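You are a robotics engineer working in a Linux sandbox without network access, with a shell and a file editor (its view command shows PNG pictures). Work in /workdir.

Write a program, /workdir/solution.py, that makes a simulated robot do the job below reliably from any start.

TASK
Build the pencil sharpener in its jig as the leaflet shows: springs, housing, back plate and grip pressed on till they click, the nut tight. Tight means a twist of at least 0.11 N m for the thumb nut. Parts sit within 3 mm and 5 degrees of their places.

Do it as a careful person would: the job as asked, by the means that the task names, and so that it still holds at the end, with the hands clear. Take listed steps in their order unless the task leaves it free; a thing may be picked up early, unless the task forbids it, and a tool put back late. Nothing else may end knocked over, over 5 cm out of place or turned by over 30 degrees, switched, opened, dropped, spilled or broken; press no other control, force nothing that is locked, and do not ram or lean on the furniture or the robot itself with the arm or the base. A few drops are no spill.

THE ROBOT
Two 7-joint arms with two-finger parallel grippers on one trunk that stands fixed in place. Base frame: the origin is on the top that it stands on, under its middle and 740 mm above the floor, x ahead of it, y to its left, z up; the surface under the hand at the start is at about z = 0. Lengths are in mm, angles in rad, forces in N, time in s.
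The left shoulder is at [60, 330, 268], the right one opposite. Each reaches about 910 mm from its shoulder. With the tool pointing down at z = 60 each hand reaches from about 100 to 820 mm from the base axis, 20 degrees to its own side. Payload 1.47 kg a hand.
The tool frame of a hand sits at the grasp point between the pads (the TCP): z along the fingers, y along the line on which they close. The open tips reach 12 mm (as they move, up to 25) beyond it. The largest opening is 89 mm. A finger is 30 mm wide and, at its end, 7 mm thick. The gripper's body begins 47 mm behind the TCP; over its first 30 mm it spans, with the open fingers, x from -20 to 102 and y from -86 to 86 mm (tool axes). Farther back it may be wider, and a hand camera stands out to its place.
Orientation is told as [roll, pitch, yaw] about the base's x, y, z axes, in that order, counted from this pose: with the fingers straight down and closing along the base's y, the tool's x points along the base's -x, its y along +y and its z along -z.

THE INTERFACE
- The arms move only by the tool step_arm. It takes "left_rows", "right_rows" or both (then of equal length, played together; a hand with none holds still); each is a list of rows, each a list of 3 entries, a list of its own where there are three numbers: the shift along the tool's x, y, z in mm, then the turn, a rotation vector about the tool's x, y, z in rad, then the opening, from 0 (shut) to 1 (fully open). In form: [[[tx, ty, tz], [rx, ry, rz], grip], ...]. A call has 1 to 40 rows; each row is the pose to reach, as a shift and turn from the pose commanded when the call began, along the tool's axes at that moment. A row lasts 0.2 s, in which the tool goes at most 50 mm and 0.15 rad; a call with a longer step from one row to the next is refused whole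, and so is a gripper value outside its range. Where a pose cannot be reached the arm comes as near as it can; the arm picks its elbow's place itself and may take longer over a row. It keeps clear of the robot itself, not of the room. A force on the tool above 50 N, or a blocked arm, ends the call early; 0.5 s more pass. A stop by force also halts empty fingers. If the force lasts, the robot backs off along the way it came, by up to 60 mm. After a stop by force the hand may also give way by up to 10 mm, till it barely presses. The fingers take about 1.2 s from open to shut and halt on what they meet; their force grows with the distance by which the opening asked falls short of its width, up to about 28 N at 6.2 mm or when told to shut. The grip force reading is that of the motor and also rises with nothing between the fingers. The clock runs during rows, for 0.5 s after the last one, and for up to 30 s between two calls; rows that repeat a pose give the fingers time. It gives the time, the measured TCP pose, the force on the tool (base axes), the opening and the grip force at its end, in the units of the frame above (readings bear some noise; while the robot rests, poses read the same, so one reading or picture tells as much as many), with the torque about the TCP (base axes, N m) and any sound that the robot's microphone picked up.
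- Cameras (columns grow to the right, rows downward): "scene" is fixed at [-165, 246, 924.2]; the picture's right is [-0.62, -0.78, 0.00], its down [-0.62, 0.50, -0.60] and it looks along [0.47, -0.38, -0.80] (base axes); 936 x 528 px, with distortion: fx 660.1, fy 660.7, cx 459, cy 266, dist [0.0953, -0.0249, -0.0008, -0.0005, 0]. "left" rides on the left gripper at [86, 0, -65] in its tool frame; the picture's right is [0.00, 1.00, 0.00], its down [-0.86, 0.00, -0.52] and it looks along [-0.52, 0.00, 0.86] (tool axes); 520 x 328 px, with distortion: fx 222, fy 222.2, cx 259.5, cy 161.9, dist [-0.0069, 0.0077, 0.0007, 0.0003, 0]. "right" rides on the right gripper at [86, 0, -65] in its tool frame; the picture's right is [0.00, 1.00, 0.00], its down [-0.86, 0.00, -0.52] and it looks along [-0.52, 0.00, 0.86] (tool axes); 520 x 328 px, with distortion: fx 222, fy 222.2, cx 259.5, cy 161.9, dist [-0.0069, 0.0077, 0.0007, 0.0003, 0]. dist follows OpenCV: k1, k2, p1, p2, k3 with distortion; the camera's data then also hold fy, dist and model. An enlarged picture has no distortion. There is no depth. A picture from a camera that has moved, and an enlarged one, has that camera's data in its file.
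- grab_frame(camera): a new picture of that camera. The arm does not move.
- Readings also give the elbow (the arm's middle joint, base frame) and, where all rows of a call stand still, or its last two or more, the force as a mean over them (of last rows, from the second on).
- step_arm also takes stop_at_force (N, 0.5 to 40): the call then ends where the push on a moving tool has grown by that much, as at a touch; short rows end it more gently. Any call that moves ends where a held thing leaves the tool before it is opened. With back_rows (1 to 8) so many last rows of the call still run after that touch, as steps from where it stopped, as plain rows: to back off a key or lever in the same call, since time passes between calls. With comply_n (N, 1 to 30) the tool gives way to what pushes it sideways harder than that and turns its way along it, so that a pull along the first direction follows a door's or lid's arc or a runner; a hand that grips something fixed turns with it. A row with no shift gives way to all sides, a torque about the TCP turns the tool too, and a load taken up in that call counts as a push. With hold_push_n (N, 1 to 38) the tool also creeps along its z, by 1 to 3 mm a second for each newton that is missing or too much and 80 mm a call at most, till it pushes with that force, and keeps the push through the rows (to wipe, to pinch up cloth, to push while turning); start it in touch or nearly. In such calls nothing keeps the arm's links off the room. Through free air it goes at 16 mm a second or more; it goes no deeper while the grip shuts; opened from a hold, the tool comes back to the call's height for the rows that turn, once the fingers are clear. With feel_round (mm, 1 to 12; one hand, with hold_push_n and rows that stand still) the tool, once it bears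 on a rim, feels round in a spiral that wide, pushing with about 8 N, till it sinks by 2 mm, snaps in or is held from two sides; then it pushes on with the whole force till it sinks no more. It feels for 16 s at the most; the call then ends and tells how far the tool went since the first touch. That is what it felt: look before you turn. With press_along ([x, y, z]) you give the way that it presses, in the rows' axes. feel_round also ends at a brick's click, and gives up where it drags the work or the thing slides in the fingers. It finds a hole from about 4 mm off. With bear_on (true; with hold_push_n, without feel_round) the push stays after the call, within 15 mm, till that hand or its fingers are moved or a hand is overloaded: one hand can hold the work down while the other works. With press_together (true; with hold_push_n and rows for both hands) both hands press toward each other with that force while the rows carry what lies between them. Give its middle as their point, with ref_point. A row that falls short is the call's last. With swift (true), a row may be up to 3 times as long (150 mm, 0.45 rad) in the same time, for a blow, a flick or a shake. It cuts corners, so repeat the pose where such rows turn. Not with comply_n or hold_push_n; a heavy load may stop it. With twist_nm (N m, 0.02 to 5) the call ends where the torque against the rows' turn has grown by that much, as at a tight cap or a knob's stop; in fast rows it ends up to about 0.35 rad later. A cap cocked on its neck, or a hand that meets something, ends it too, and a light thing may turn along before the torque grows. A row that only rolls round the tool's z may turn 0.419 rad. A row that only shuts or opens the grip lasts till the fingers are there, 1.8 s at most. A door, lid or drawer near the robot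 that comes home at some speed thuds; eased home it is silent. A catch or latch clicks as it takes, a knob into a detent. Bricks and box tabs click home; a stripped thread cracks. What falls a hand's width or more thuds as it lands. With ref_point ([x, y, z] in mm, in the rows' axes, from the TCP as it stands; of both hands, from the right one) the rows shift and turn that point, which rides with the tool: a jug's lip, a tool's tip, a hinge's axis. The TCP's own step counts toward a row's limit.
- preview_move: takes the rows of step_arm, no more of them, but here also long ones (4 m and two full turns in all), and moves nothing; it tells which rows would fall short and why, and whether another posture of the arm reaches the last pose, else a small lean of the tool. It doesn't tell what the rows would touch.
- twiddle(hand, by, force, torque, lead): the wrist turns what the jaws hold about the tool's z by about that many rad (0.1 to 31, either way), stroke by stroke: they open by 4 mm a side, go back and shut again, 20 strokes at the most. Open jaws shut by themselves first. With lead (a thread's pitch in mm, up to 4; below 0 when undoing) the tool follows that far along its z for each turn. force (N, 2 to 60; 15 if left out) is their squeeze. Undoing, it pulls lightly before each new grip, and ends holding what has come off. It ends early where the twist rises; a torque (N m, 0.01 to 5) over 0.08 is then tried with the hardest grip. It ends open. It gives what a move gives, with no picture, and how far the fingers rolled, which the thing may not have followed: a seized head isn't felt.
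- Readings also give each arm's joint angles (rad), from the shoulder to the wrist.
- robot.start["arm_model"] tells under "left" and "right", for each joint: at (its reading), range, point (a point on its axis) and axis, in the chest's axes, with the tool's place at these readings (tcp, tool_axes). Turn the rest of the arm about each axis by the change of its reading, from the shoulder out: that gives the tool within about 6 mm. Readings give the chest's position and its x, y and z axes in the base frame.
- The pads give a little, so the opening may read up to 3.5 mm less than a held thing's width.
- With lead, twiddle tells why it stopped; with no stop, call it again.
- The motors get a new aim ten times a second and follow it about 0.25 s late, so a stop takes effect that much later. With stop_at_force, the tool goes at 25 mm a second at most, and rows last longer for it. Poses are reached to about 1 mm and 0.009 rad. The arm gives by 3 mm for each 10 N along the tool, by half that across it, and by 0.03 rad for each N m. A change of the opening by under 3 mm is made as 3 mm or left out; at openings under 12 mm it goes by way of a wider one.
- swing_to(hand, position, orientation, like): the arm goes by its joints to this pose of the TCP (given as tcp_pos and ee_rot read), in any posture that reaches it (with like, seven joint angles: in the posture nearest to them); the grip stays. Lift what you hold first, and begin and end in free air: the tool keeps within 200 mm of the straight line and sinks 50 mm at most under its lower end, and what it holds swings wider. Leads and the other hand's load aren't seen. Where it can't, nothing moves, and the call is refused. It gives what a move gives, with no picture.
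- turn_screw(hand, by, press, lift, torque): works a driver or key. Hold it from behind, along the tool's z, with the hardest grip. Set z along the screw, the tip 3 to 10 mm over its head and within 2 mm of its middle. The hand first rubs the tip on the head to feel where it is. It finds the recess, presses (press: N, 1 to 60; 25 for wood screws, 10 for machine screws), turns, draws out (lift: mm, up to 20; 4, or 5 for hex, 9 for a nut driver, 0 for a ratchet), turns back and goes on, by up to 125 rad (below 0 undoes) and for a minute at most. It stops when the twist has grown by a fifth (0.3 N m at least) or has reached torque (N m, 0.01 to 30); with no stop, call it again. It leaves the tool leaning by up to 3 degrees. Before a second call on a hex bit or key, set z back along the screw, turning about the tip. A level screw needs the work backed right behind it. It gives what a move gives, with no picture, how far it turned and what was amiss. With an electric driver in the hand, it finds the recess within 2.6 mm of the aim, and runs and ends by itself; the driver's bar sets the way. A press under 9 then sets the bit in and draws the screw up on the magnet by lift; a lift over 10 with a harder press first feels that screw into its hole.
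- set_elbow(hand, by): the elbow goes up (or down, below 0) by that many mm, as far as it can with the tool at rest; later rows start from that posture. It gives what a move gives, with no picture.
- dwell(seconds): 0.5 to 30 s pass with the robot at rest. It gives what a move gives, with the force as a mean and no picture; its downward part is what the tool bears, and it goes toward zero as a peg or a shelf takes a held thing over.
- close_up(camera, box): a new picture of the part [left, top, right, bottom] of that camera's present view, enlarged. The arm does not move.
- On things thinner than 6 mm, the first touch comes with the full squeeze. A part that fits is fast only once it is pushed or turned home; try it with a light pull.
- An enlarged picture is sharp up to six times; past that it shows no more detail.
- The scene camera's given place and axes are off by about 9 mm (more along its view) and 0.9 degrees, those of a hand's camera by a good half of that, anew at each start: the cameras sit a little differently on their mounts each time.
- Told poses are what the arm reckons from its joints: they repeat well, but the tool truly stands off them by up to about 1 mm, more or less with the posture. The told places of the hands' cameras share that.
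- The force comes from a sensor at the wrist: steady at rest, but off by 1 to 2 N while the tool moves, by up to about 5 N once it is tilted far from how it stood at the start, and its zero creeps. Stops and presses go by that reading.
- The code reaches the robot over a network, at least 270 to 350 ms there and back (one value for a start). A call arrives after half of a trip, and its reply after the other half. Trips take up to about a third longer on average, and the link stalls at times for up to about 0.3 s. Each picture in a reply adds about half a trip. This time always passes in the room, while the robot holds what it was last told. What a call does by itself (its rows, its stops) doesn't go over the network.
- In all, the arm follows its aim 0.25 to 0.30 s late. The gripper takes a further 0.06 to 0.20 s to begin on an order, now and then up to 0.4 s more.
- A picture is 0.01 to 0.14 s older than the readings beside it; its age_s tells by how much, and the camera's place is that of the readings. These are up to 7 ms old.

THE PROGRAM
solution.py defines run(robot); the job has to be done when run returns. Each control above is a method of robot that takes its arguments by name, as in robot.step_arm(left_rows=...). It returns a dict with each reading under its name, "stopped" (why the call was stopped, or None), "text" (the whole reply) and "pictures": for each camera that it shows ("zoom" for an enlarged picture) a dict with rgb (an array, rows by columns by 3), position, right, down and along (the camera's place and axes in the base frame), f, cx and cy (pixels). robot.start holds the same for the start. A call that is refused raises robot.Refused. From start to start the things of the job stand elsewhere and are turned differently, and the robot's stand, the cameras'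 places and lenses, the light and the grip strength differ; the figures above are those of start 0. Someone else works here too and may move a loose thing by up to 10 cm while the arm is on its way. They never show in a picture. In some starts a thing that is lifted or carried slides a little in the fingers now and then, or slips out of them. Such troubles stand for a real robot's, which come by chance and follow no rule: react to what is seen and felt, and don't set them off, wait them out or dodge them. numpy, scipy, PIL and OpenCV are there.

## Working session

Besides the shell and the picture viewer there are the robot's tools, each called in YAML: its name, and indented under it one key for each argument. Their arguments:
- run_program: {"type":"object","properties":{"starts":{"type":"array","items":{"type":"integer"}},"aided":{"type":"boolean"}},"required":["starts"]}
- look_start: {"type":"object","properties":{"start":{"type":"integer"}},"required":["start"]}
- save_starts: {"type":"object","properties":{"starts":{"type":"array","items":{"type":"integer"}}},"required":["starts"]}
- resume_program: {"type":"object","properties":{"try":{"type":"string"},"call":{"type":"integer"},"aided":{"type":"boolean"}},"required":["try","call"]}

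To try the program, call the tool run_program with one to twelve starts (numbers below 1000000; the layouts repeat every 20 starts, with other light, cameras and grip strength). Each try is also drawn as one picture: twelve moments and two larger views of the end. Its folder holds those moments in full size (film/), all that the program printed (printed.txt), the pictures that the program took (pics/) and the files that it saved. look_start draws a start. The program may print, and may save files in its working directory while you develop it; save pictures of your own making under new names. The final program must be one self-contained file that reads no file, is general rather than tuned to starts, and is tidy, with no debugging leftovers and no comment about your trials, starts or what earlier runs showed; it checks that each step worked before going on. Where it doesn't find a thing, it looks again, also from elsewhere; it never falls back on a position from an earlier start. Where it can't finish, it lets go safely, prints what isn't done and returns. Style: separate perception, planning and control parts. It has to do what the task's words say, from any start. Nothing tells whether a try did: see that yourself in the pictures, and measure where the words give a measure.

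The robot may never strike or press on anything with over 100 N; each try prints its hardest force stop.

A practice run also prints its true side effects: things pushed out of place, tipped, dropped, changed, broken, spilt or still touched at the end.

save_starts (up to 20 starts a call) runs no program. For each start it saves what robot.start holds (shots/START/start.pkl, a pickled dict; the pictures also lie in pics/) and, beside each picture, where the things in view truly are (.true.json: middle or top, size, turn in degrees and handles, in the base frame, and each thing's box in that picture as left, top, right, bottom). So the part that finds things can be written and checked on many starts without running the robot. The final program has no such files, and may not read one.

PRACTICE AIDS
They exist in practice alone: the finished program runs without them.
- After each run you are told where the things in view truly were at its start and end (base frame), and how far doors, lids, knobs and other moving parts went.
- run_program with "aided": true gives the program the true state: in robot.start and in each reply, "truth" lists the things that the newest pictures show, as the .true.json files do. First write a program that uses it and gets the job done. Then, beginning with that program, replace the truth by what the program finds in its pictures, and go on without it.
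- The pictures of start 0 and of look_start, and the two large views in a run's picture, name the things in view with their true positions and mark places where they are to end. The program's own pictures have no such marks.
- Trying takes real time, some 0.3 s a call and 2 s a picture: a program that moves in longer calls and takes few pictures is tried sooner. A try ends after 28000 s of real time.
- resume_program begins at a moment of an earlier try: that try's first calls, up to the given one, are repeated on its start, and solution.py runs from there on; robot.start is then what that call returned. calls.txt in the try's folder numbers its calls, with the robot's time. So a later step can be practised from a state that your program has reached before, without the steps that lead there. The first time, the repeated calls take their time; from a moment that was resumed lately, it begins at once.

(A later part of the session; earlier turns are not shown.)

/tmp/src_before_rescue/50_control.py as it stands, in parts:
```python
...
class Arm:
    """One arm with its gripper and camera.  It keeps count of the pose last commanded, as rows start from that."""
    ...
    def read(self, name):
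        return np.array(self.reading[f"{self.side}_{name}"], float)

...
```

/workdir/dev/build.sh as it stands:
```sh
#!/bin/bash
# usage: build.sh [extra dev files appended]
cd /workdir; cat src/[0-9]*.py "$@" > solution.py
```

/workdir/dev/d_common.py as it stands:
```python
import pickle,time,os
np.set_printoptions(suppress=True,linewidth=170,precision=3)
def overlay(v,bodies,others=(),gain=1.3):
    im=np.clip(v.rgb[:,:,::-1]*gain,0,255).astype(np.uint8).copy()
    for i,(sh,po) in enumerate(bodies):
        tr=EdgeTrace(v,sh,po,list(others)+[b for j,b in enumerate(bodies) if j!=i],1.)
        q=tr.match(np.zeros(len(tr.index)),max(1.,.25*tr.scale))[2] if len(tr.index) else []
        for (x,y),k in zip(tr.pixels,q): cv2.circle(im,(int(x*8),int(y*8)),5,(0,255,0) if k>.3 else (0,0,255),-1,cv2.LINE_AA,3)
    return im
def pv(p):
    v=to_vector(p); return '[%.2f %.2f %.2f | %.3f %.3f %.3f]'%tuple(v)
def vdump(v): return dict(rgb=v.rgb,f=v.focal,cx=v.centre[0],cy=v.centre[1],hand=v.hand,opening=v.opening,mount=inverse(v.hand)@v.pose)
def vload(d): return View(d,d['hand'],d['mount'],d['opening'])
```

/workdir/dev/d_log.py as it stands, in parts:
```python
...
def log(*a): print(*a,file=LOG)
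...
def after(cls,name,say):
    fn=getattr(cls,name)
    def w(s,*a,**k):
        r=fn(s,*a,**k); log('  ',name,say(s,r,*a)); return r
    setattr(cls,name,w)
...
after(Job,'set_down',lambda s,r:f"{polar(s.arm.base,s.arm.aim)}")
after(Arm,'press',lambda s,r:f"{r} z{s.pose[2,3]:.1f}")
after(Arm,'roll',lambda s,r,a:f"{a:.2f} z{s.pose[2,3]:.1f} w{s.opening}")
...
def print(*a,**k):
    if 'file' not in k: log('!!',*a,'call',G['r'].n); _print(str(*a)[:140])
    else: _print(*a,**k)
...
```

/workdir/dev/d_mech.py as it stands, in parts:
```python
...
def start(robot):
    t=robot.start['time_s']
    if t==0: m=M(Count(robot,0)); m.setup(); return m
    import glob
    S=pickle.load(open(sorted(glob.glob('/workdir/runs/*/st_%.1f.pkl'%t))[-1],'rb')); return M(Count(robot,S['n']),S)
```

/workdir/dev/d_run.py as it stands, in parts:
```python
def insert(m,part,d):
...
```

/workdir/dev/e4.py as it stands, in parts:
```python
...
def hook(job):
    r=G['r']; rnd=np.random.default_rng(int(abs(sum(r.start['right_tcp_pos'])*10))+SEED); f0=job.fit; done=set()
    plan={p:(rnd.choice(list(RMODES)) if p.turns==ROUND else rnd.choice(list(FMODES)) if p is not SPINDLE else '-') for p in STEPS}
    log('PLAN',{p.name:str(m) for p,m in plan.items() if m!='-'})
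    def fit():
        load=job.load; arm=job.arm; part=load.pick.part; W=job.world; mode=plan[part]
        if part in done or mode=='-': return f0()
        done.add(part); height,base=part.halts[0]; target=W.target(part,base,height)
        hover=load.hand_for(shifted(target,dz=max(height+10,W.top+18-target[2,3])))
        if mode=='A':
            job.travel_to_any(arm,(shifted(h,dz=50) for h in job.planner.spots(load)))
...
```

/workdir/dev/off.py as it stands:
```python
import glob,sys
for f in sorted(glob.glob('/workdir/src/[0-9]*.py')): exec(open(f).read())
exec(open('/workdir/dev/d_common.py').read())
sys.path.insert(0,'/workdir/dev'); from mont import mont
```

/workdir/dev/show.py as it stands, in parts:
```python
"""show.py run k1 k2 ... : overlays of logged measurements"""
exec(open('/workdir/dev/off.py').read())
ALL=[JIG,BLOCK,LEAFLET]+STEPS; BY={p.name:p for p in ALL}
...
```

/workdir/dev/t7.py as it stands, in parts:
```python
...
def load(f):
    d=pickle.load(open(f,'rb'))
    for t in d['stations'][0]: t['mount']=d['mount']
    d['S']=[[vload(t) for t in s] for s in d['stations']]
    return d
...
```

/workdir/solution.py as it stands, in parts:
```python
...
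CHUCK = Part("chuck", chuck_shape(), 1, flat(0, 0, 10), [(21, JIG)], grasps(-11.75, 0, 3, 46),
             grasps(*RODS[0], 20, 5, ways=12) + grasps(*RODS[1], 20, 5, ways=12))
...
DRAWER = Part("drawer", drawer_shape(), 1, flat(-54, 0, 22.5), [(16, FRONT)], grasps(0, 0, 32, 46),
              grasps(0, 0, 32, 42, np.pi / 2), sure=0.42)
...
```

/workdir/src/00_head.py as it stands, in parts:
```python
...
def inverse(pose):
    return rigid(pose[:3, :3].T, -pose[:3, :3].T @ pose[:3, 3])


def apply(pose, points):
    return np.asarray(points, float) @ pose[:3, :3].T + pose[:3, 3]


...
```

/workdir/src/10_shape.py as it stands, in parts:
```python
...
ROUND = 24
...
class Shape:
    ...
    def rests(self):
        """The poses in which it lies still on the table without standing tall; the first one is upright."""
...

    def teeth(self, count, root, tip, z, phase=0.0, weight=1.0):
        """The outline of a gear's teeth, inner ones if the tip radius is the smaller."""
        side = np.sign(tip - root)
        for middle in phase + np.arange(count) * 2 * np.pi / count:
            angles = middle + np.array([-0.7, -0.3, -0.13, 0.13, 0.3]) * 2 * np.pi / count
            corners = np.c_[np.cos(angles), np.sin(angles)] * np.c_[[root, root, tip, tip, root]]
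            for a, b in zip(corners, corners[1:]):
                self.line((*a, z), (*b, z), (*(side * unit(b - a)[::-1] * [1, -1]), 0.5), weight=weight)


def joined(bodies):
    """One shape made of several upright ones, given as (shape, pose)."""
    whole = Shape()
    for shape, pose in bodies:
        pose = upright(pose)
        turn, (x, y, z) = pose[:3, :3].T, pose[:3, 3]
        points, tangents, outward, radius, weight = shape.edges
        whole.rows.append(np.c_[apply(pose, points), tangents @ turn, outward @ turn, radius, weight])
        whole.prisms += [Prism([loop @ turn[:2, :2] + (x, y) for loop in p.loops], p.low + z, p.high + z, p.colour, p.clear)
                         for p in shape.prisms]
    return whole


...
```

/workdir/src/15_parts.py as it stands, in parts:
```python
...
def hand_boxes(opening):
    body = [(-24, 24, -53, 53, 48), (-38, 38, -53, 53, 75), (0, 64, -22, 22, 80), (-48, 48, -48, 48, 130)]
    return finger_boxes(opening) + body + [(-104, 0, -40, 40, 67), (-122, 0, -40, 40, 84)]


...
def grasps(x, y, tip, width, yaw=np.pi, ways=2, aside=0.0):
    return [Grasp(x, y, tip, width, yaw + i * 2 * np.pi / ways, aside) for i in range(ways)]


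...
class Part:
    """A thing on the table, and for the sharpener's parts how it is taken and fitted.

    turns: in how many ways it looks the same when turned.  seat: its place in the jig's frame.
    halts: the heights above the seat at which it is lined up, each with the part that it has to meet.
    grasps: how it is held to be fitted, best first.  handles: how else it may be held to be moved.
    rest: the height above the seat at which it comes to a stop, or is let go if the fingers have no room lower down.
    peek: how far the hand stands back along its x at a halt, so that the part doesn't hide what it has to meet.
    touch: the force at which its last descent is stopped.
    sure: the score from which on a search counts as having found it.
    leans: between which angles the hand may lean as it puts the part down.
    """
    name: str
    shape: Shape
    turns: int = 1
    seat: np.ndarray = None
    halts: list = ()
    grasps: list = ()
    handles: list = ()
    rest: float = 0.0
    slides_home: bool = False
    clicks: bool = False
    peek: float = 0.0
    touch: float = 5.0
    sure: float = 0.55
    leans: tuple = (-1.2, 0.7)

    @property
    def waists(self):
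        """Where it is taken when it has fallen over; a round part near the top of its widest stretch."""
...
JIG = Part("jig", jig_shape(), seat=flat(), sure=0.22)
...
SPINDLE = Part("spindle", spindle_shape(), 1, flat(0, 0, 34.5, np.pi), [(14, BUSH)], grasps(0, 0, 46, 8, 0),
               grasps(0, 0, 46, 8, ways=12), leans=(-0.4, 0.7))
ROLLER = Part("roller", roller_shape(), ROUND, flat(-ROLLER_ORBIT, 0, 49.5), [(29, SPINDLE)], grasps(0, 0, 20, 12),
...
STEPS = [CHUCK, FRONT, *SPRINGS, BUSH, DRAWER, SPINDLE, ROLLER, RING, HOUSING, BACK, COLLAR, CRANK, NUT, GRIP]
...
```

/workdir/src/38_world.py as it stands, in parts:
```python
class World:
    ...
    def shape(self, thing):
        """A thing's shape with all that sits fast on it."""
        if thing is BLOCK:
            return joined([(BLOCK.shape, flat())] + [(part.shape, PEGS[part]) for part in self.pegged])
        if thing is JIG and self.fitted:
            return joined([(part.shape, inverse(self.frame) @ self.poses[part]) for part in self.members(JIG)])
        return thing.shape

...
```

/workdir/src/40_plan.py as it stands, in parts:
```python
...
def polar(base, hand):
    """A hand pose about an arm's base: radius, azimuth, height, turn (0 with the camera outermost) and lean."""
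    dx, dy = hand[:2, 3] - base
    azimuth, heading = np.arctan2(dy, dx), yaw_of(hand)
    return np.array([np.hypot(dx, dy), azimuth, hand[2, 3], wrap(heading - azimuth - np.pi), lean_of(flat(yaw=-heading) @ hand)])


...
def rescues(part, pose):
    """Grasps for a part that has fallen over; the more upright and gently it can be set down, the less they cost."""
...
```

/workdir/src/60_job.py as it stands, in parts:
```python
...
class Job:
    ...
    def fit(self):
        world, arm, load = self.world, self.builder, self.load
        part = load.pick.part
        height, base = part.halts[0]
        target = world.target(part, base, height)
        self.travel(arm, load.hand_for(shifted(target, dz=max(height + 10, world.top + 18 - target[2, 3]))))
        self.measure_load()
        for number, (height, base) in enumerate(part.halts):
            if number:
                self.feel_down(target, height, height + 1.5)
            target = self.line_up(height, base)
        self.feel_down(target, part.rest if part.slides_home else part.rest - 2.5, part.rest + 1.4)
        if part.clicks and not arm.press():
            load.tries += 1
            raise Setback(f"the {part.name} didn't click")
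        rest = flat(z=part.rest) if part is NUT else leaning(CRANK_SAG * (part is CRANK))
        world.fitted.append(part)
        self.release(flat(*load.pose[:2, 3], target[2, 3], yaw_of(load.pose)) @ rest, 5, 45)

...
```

```bash
cd /workdir && python - <<'EOF'
import sys
sys.path.insert(0,'dev'); from rep import rep
rep('15_parts.py','grasps(0, 0, 46, 8, ways=12)','grasps(0, 0, 50, 8, ways=12)')
rep('../dev/d_log.py','''after(Arm,'press',''','''_follow=Arm.follow
def follow(s,poses,*a,**k):
    a0=s.aim; r=_follow(s,poses,*a,**k)
    if r=='the arm fell short': log('   SHORT',polar(s.base,a0),'->',polar(s.base,poses[-1]),'at',polar(s.base,s.pose),'J',s.read('joint angles'),s.reading['text'][:400].replace('\\n',' '))
    return r
Arm.follow=follow
after(Arm,'press',''')
EOF
dev/build.sh; (for s in 1 2 3; do timeout 500 python dev/t37.py $s spindle; done > /tmp/a1.txt 2>&1 &); for s in 4 5 6; do timeout 500 python dev/t37.py $s spindle; done > /tmp/a2.txt 2>&1; sleep 10; cut -c1-260 /tmp/a1.txt /tmp/a2.txt | head -70
```

```text
spindle 15 tilt1.65 r w8 l0.65 t-1.3 c3.6 | -> l0.65 drop0.4 | tilt1.65 r w8 l-1.1 t1.8 c0.5 | READY [306.37   0.66 107.88  -1.98   0.55] reach True room -1.0 2s
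spindle 16 tilt1.65 r w8 l0 t0.0 c3.3 | -> l-0.00 drop0.4 | tilt1.65 r w8 l-1.1 t-1.6 c0.4 | READY [334.98   0.77 107.91   0.55   0.55] reach True room 6.6 0s
spindle 17 tilt1.67 r w8 l0 t1.0 c3.6 | -> l-0.00 drop0.4 | tilt1.67 r w8 l-1.1 t2.6 c0.6 | READY [328.57   0.69 104.14  -0.7    0.57] reach True room -1.0 0s
spindle 15 tilt1.65 r w8 l0.65 t-0.2 c3.4 | -> l0.65 drop0.4 | tilt1.65 r w8 l-1.1 t-1.9 c0.5 | READY [306.37   0.66 107.88  -1.98   0.55] reach True room -1.0 1s
spindle 16 tilt1.65 r w8 l0.65 t-0.4 c3.4 | -> l0.65 drop0.4 | tilt1.65 r w8 l-1.1 t1.5 c0.5 | READY [335.31   0.76 107.91   0.55   0.55] reach True room 6.5 1s
spindle 17 tilt1.67 r w8 l0 t-1.4 c3.7 | -> l-0.00 drop0.4 | tilt1.67 r w8 l-1.1 t-0.6 c0.1 | READY [328.57   0.69 104.14  -0.7    0.57] reach True room -1.0 0s
spindle 15 tilt1.65 r w8 l0 t1.0 c3.5 | -> l-0.00 drop0.4 | tilt1.65 r w8 l-1.1 t-1.4 c0.4 | READY [305.79   0.66 107.88  -1.98   0.55] reach True room -1.0 0s
spindle 16 NO PICK [157. -32.  10.] r313 0s
spindle 17 tilt1.67 r w8 l0 t-0.0 c3.3 | -> l0.00 drop0.4 | tilt1.67 r w8 l-1.1 t-0.9 c0.2 | READY [328.57   0.69 104.14  -0.7    0.57] reach True room -1.0 0s
spindle 15 tilt1.65 r w8 l0.47 t2.6 c3.9 | -> l0.47 drop0.4 | tilt1.65 r w8 l-1.1 t2.1 c0.5 | READY [305.79   0.66 107.88  -1.98   0.55] reach True room -1.0 2s
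spindle 16 tilt1.65 r w8 l0.65 t0.1 c3.3 | -> l0.65 drop0.4 | tilt1.65 r w8 l-1.1 t1.8 c0.5 | READY [335.31   0.76 107.91   0.55   0.55] reach True room 6.5 4s
spindle 17 tilt1.67 r w8 l-1.1 t2.6 c0.6 | READY [328.57   0.69 104.14  -0.7    0.57] reach True room -1.0 0s
spindle 15 NO PICK [541. -79.  10.] r543 0s
spindle 16 tilt1.65 r w8 l0 t1.0 c3.6 | -> l-0.00 drop0.4 | tilt1.65 r w8 l-1.1 t0.4 c0.2 | READY [335.31   0.76 107.91   0.55   0.55] reach True room 6.5 0s
spindle 17 tilt1.67 r w8 l0.47 t-0.3 c3.4 | -> l0.47 drop0.4 | tilt1.67 r w8 l-1.1 t1.5 c0.4 | READY [328.86   0.69 108.1   -0.7    0.57] reach True room -1.0 0s
spindle 15 tilt1.65 r w8 l0 t-1.0 c3.6 | -> l0.00 drop0.4 | tilt1.65 r w8 l-1.1 t-1.7 c0.4 | READY [306.37   0.66 107.88  -1.98   0.55] reach True room -1.0 2s
spindle 16 tilt1.65 r w8 l0.65 t0.8 c3.5 | -> l0.65 drop0.4 | tilt1.65 r w8 l-1.1 t-1.5 c0.4 | READY [335.31   0.76 107.91   0.55   0.55] reach True room 6.5 2s
spindle 17 NO PICK [ 558. -142.   17.] r533 0s
Traceback (most recent call last):
  File "<stdin>", line 4, in <module>
  File "/workdir/dev/rep.py", line 2, in rep
    p='/workdir/src/'+f if '/' not in f else f; s=open(p).read()
                                                  ~~~~^^^
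FileNotFoundError: [Errno 2] No such file or directory: '../dev/d_log.py'
```

```bash
cd /workdir && python - <<'EOF'
import sys
sys.path.insert(0,'dev'); from rep import rep
rep('dev/d_log.py','''after(Arm,'press',''','''_follow=Arm.follow
def follow(s,poses,*a,**k):
    a0=s.aim; r=_follow(s,poses,*a,**k)
    if r=='the arm fell short': log('   SHORT',polar(s.base,a0),'->',polar(s.base,poses[-1]),'at',polar(s.base,s.pose),'J',s.read('joint angles'),s.reading['text'][:400].replace('\\n',' '))
    return r
Arm.follow=follow
after(Arm,'press',''')
EOF
cat > /tmp/sp.py <<'EOF'
exec(open('/workdir/dev/off.py').read())
pts=np.vstack([apply(p.seat,p.shape.tops) for p in [JIG]+STEPS[:STEPS.index(SPINDLE)]])
def gap(boxes,hand):
    b=np.array(boxes); lo,hi=b[:,[0,2,4]],b[:,[1,3,4]]+(0,0,150); l=apply(inverse(hand),pts)
    d=np.linalg.norm(np.maximum(lo-l[:,None],l[:,None]-hi).clip(0),axis=2); i,k=np.unravel_index(d.argmin(),d.shape); return d.min().round(1),pts[i].round(),l[i].round(1),b[k].round(1)
for i in(15,16,17):
  for g,c in rescues(SPINDLE,SPINDLE.shape.rests[i]):
    if c<1 and g.gape==12: print(i,g.lean,gap(hand_boxes(13),SPINDLE.seat@g.hand))
EOF
python /tmp/sp.py | cut -c1-400
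```

```text
15 -1.1 (np.float64(0.0), array([ 18., -16.,  80.]), array([-12.2, -12.8, -24.5]), array([-16. ,  16. , -13.5,  -6.5, -24.9]))
15 -1.1 (np.float64(0.0), array([ 16., -18.,  78.]), array([-14.4, -11.7, -24.9]), array([-16. ,  16. , -13.5,  -6.5, -24.9]))
16 -1.1 (np.float64(6.5), array([-15.,  16.,  80.]), array([ -5.2, -18.6, -29. ]), array([-16. ,  16. , -13.5,  -6.5, -24.9]))
16 -1.1 (np.float64(6.6), array([-15.,  16.,  80.]), array([ -4.9, -19.2, -28.2]), array([-16. ,  16. , -13.5,  -6.5, -24.9]))
17 -1.1 (np.float64(1.0), array([ 16., -14.,  78.]), array([-15.2,  14.5, -25. ]), array([-16. ,  16. ,   6.5,  13.5, -24.9]))
17 -1.1 (np.float64(1.0), array([ 16., -14.,  78.]), array([-13.4,  14.5, -21.4]), array([-16. ,  16. ,   6.5,  13.5, -24.9]))
```

```bash
cd /workdir && python - <<'EOF'
import sys
sys.path.insert(0,'dev'); from rep import rep
rep('15_parts.py','''    peek: how far''','''    leeway: how much higher it may stop and still count as in.
    peek: how far''','''    rest: float = 0.0
''','''    rest: float = 0.0
    leeway: float = 1.4
''','leans=(-0.4, 0.7))','leeway=6, leans=(-0.4, 0.7))')
rep('60_job.py','part.rest + 1.4)','part.rest + part.leeway)')
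s=open('src/10_shape.py').read(); a=s.index('    def teeth('); b=s.index('def joined(')
open('src/10_shape.py','w').write(s[:a].rstrip()+'\n\n\n'+s[b:])
s=open('dev/e4.py').read()
s=s.replace('''plan={p:(rnd.choice(list(RMODES)) if p.turns==ROUND else rnd.choice(list(FMODES)) if p is not SPINDLE else '-') for p in STEPS}''','''plan={p:rnd.choice(list(MODES.get(p,RMODES if p.turns==ROUND else FMODES))) for p in STEPS}
    if any(np.allclose(r.start['right_tcp_pos'],q,atol=3) for q in SPARE): plan={p:'-' for p in STEPS}''')
open('dev/e4.py','w').write(s)
EOF
grep -n "teeth" src/*.py; python - <<'EOF'
import pickle
for k in range(20):
    s=pickle.load(open(f'/workdir/shots/{k}/start.pkl','rb')); print(k,s['right_tcp_pos'],end='; ')
EOF
head -c 600 runs/045_start123/calls.txt; ls runs/045_start123 | head -20
```

```text
0 [461.7, -444.6, 263.8]; 1 [438.4, -456.9, 311.3]; 2 [68.3, -730.3, 343.8]; 3 [511.8, 33.8, 256.5]; 4 [400.4, -500.4, 319.0]; 5 [415.5, -361.4, 323.9]; 6 [68.0, -730.3, 325.8]; 7 [449.5, -306.4, 257.6]; 8 [411.2, -454.4, 352.5]; 9 [68.8, -730.1, 323.3]; 10 [125.7, -725.4, 273.5]; 11 [346.8, -479.3, 353.7]; 12 [68.1, -730.3, 331.0]; 13 [68.3, -730.4, 253.1]; 14 [420.4, -483.7, 248.9]; 15 [360.7, -530.0, 320.3]; 16 [68.2, -730.3, 288.0]; 17 [229.1, -692.8, 297.9]; 18 [68.4, -730.2, 258.4]; 19 [234.5, -690.4, 348.0]; 1 1.2 s step_arm
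2 5.1 s swing_to
3 7.4 s step_arm
4 8.9 s step_arm
5 13.9 s swing_to
6 16.2 s step_arm
7 16.6 s close_up
8 17.1 s close_up
9 17.7 s close_up
10 18.2 s close_up
11 18.8 s close_up
12 19.3 s close_up
13 22.4 s step_arm
14 26.2 s swing_to
15 26.6 s close_up
16 29.9 s step_arm
17 34.4 s swing_to
18 36.7 s step_arm
19 37.0 s preview_move
20 38.4 s step_arm
21 38.8 s close_up
22 40.3 s step_arm
23 42.6 s swing_to
24 43.0 s close_up
25 44.5 s step_arm
26 46.1 s swing_to
27 46.5 s close_up
28 48.0 s step_arm
29 50.9 s swing_to
30 51.3 s close_up
31 52.8 s step_arm
32 55.7 s swing_to
3calls.txt
film
film.png
log.txt
m
pics
printed.txt
solution.py
st_118.3.pkl
st_284.1.pkl
st_387.6.pkl
st_441.8.pkl
st_492.9.pkl
st_596.2.pkl
st_641.6.pkl
st_65.5.pkl
st_689.7.pkl
st_738.6.pkl
```

```bash
cd /workdir && sed -i "s/if any(np.allclose(r.start\['right_tcp_pos'\],q,atol=3) for q in SPARE):/if r.start['right_tcp_pos'][1]>0:/" dev/e4.py && cat > dev/cfg.py <<'EOF'

SEED=1; MODES={SPINDLE:'BBBBC',DRAWER:'---AB',CHUCK:'----B'}; RMODES='-----------B'; FMODES='-------B'
EOF
dev/build.sh dev/d_log.py dev/cfg.py dev/e4.py && python -c "import ast;ast.parse(open('solution.py').read())" && rm -rf old/src_046 && cp -r src old/src_046
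```

```text
(no output)
```

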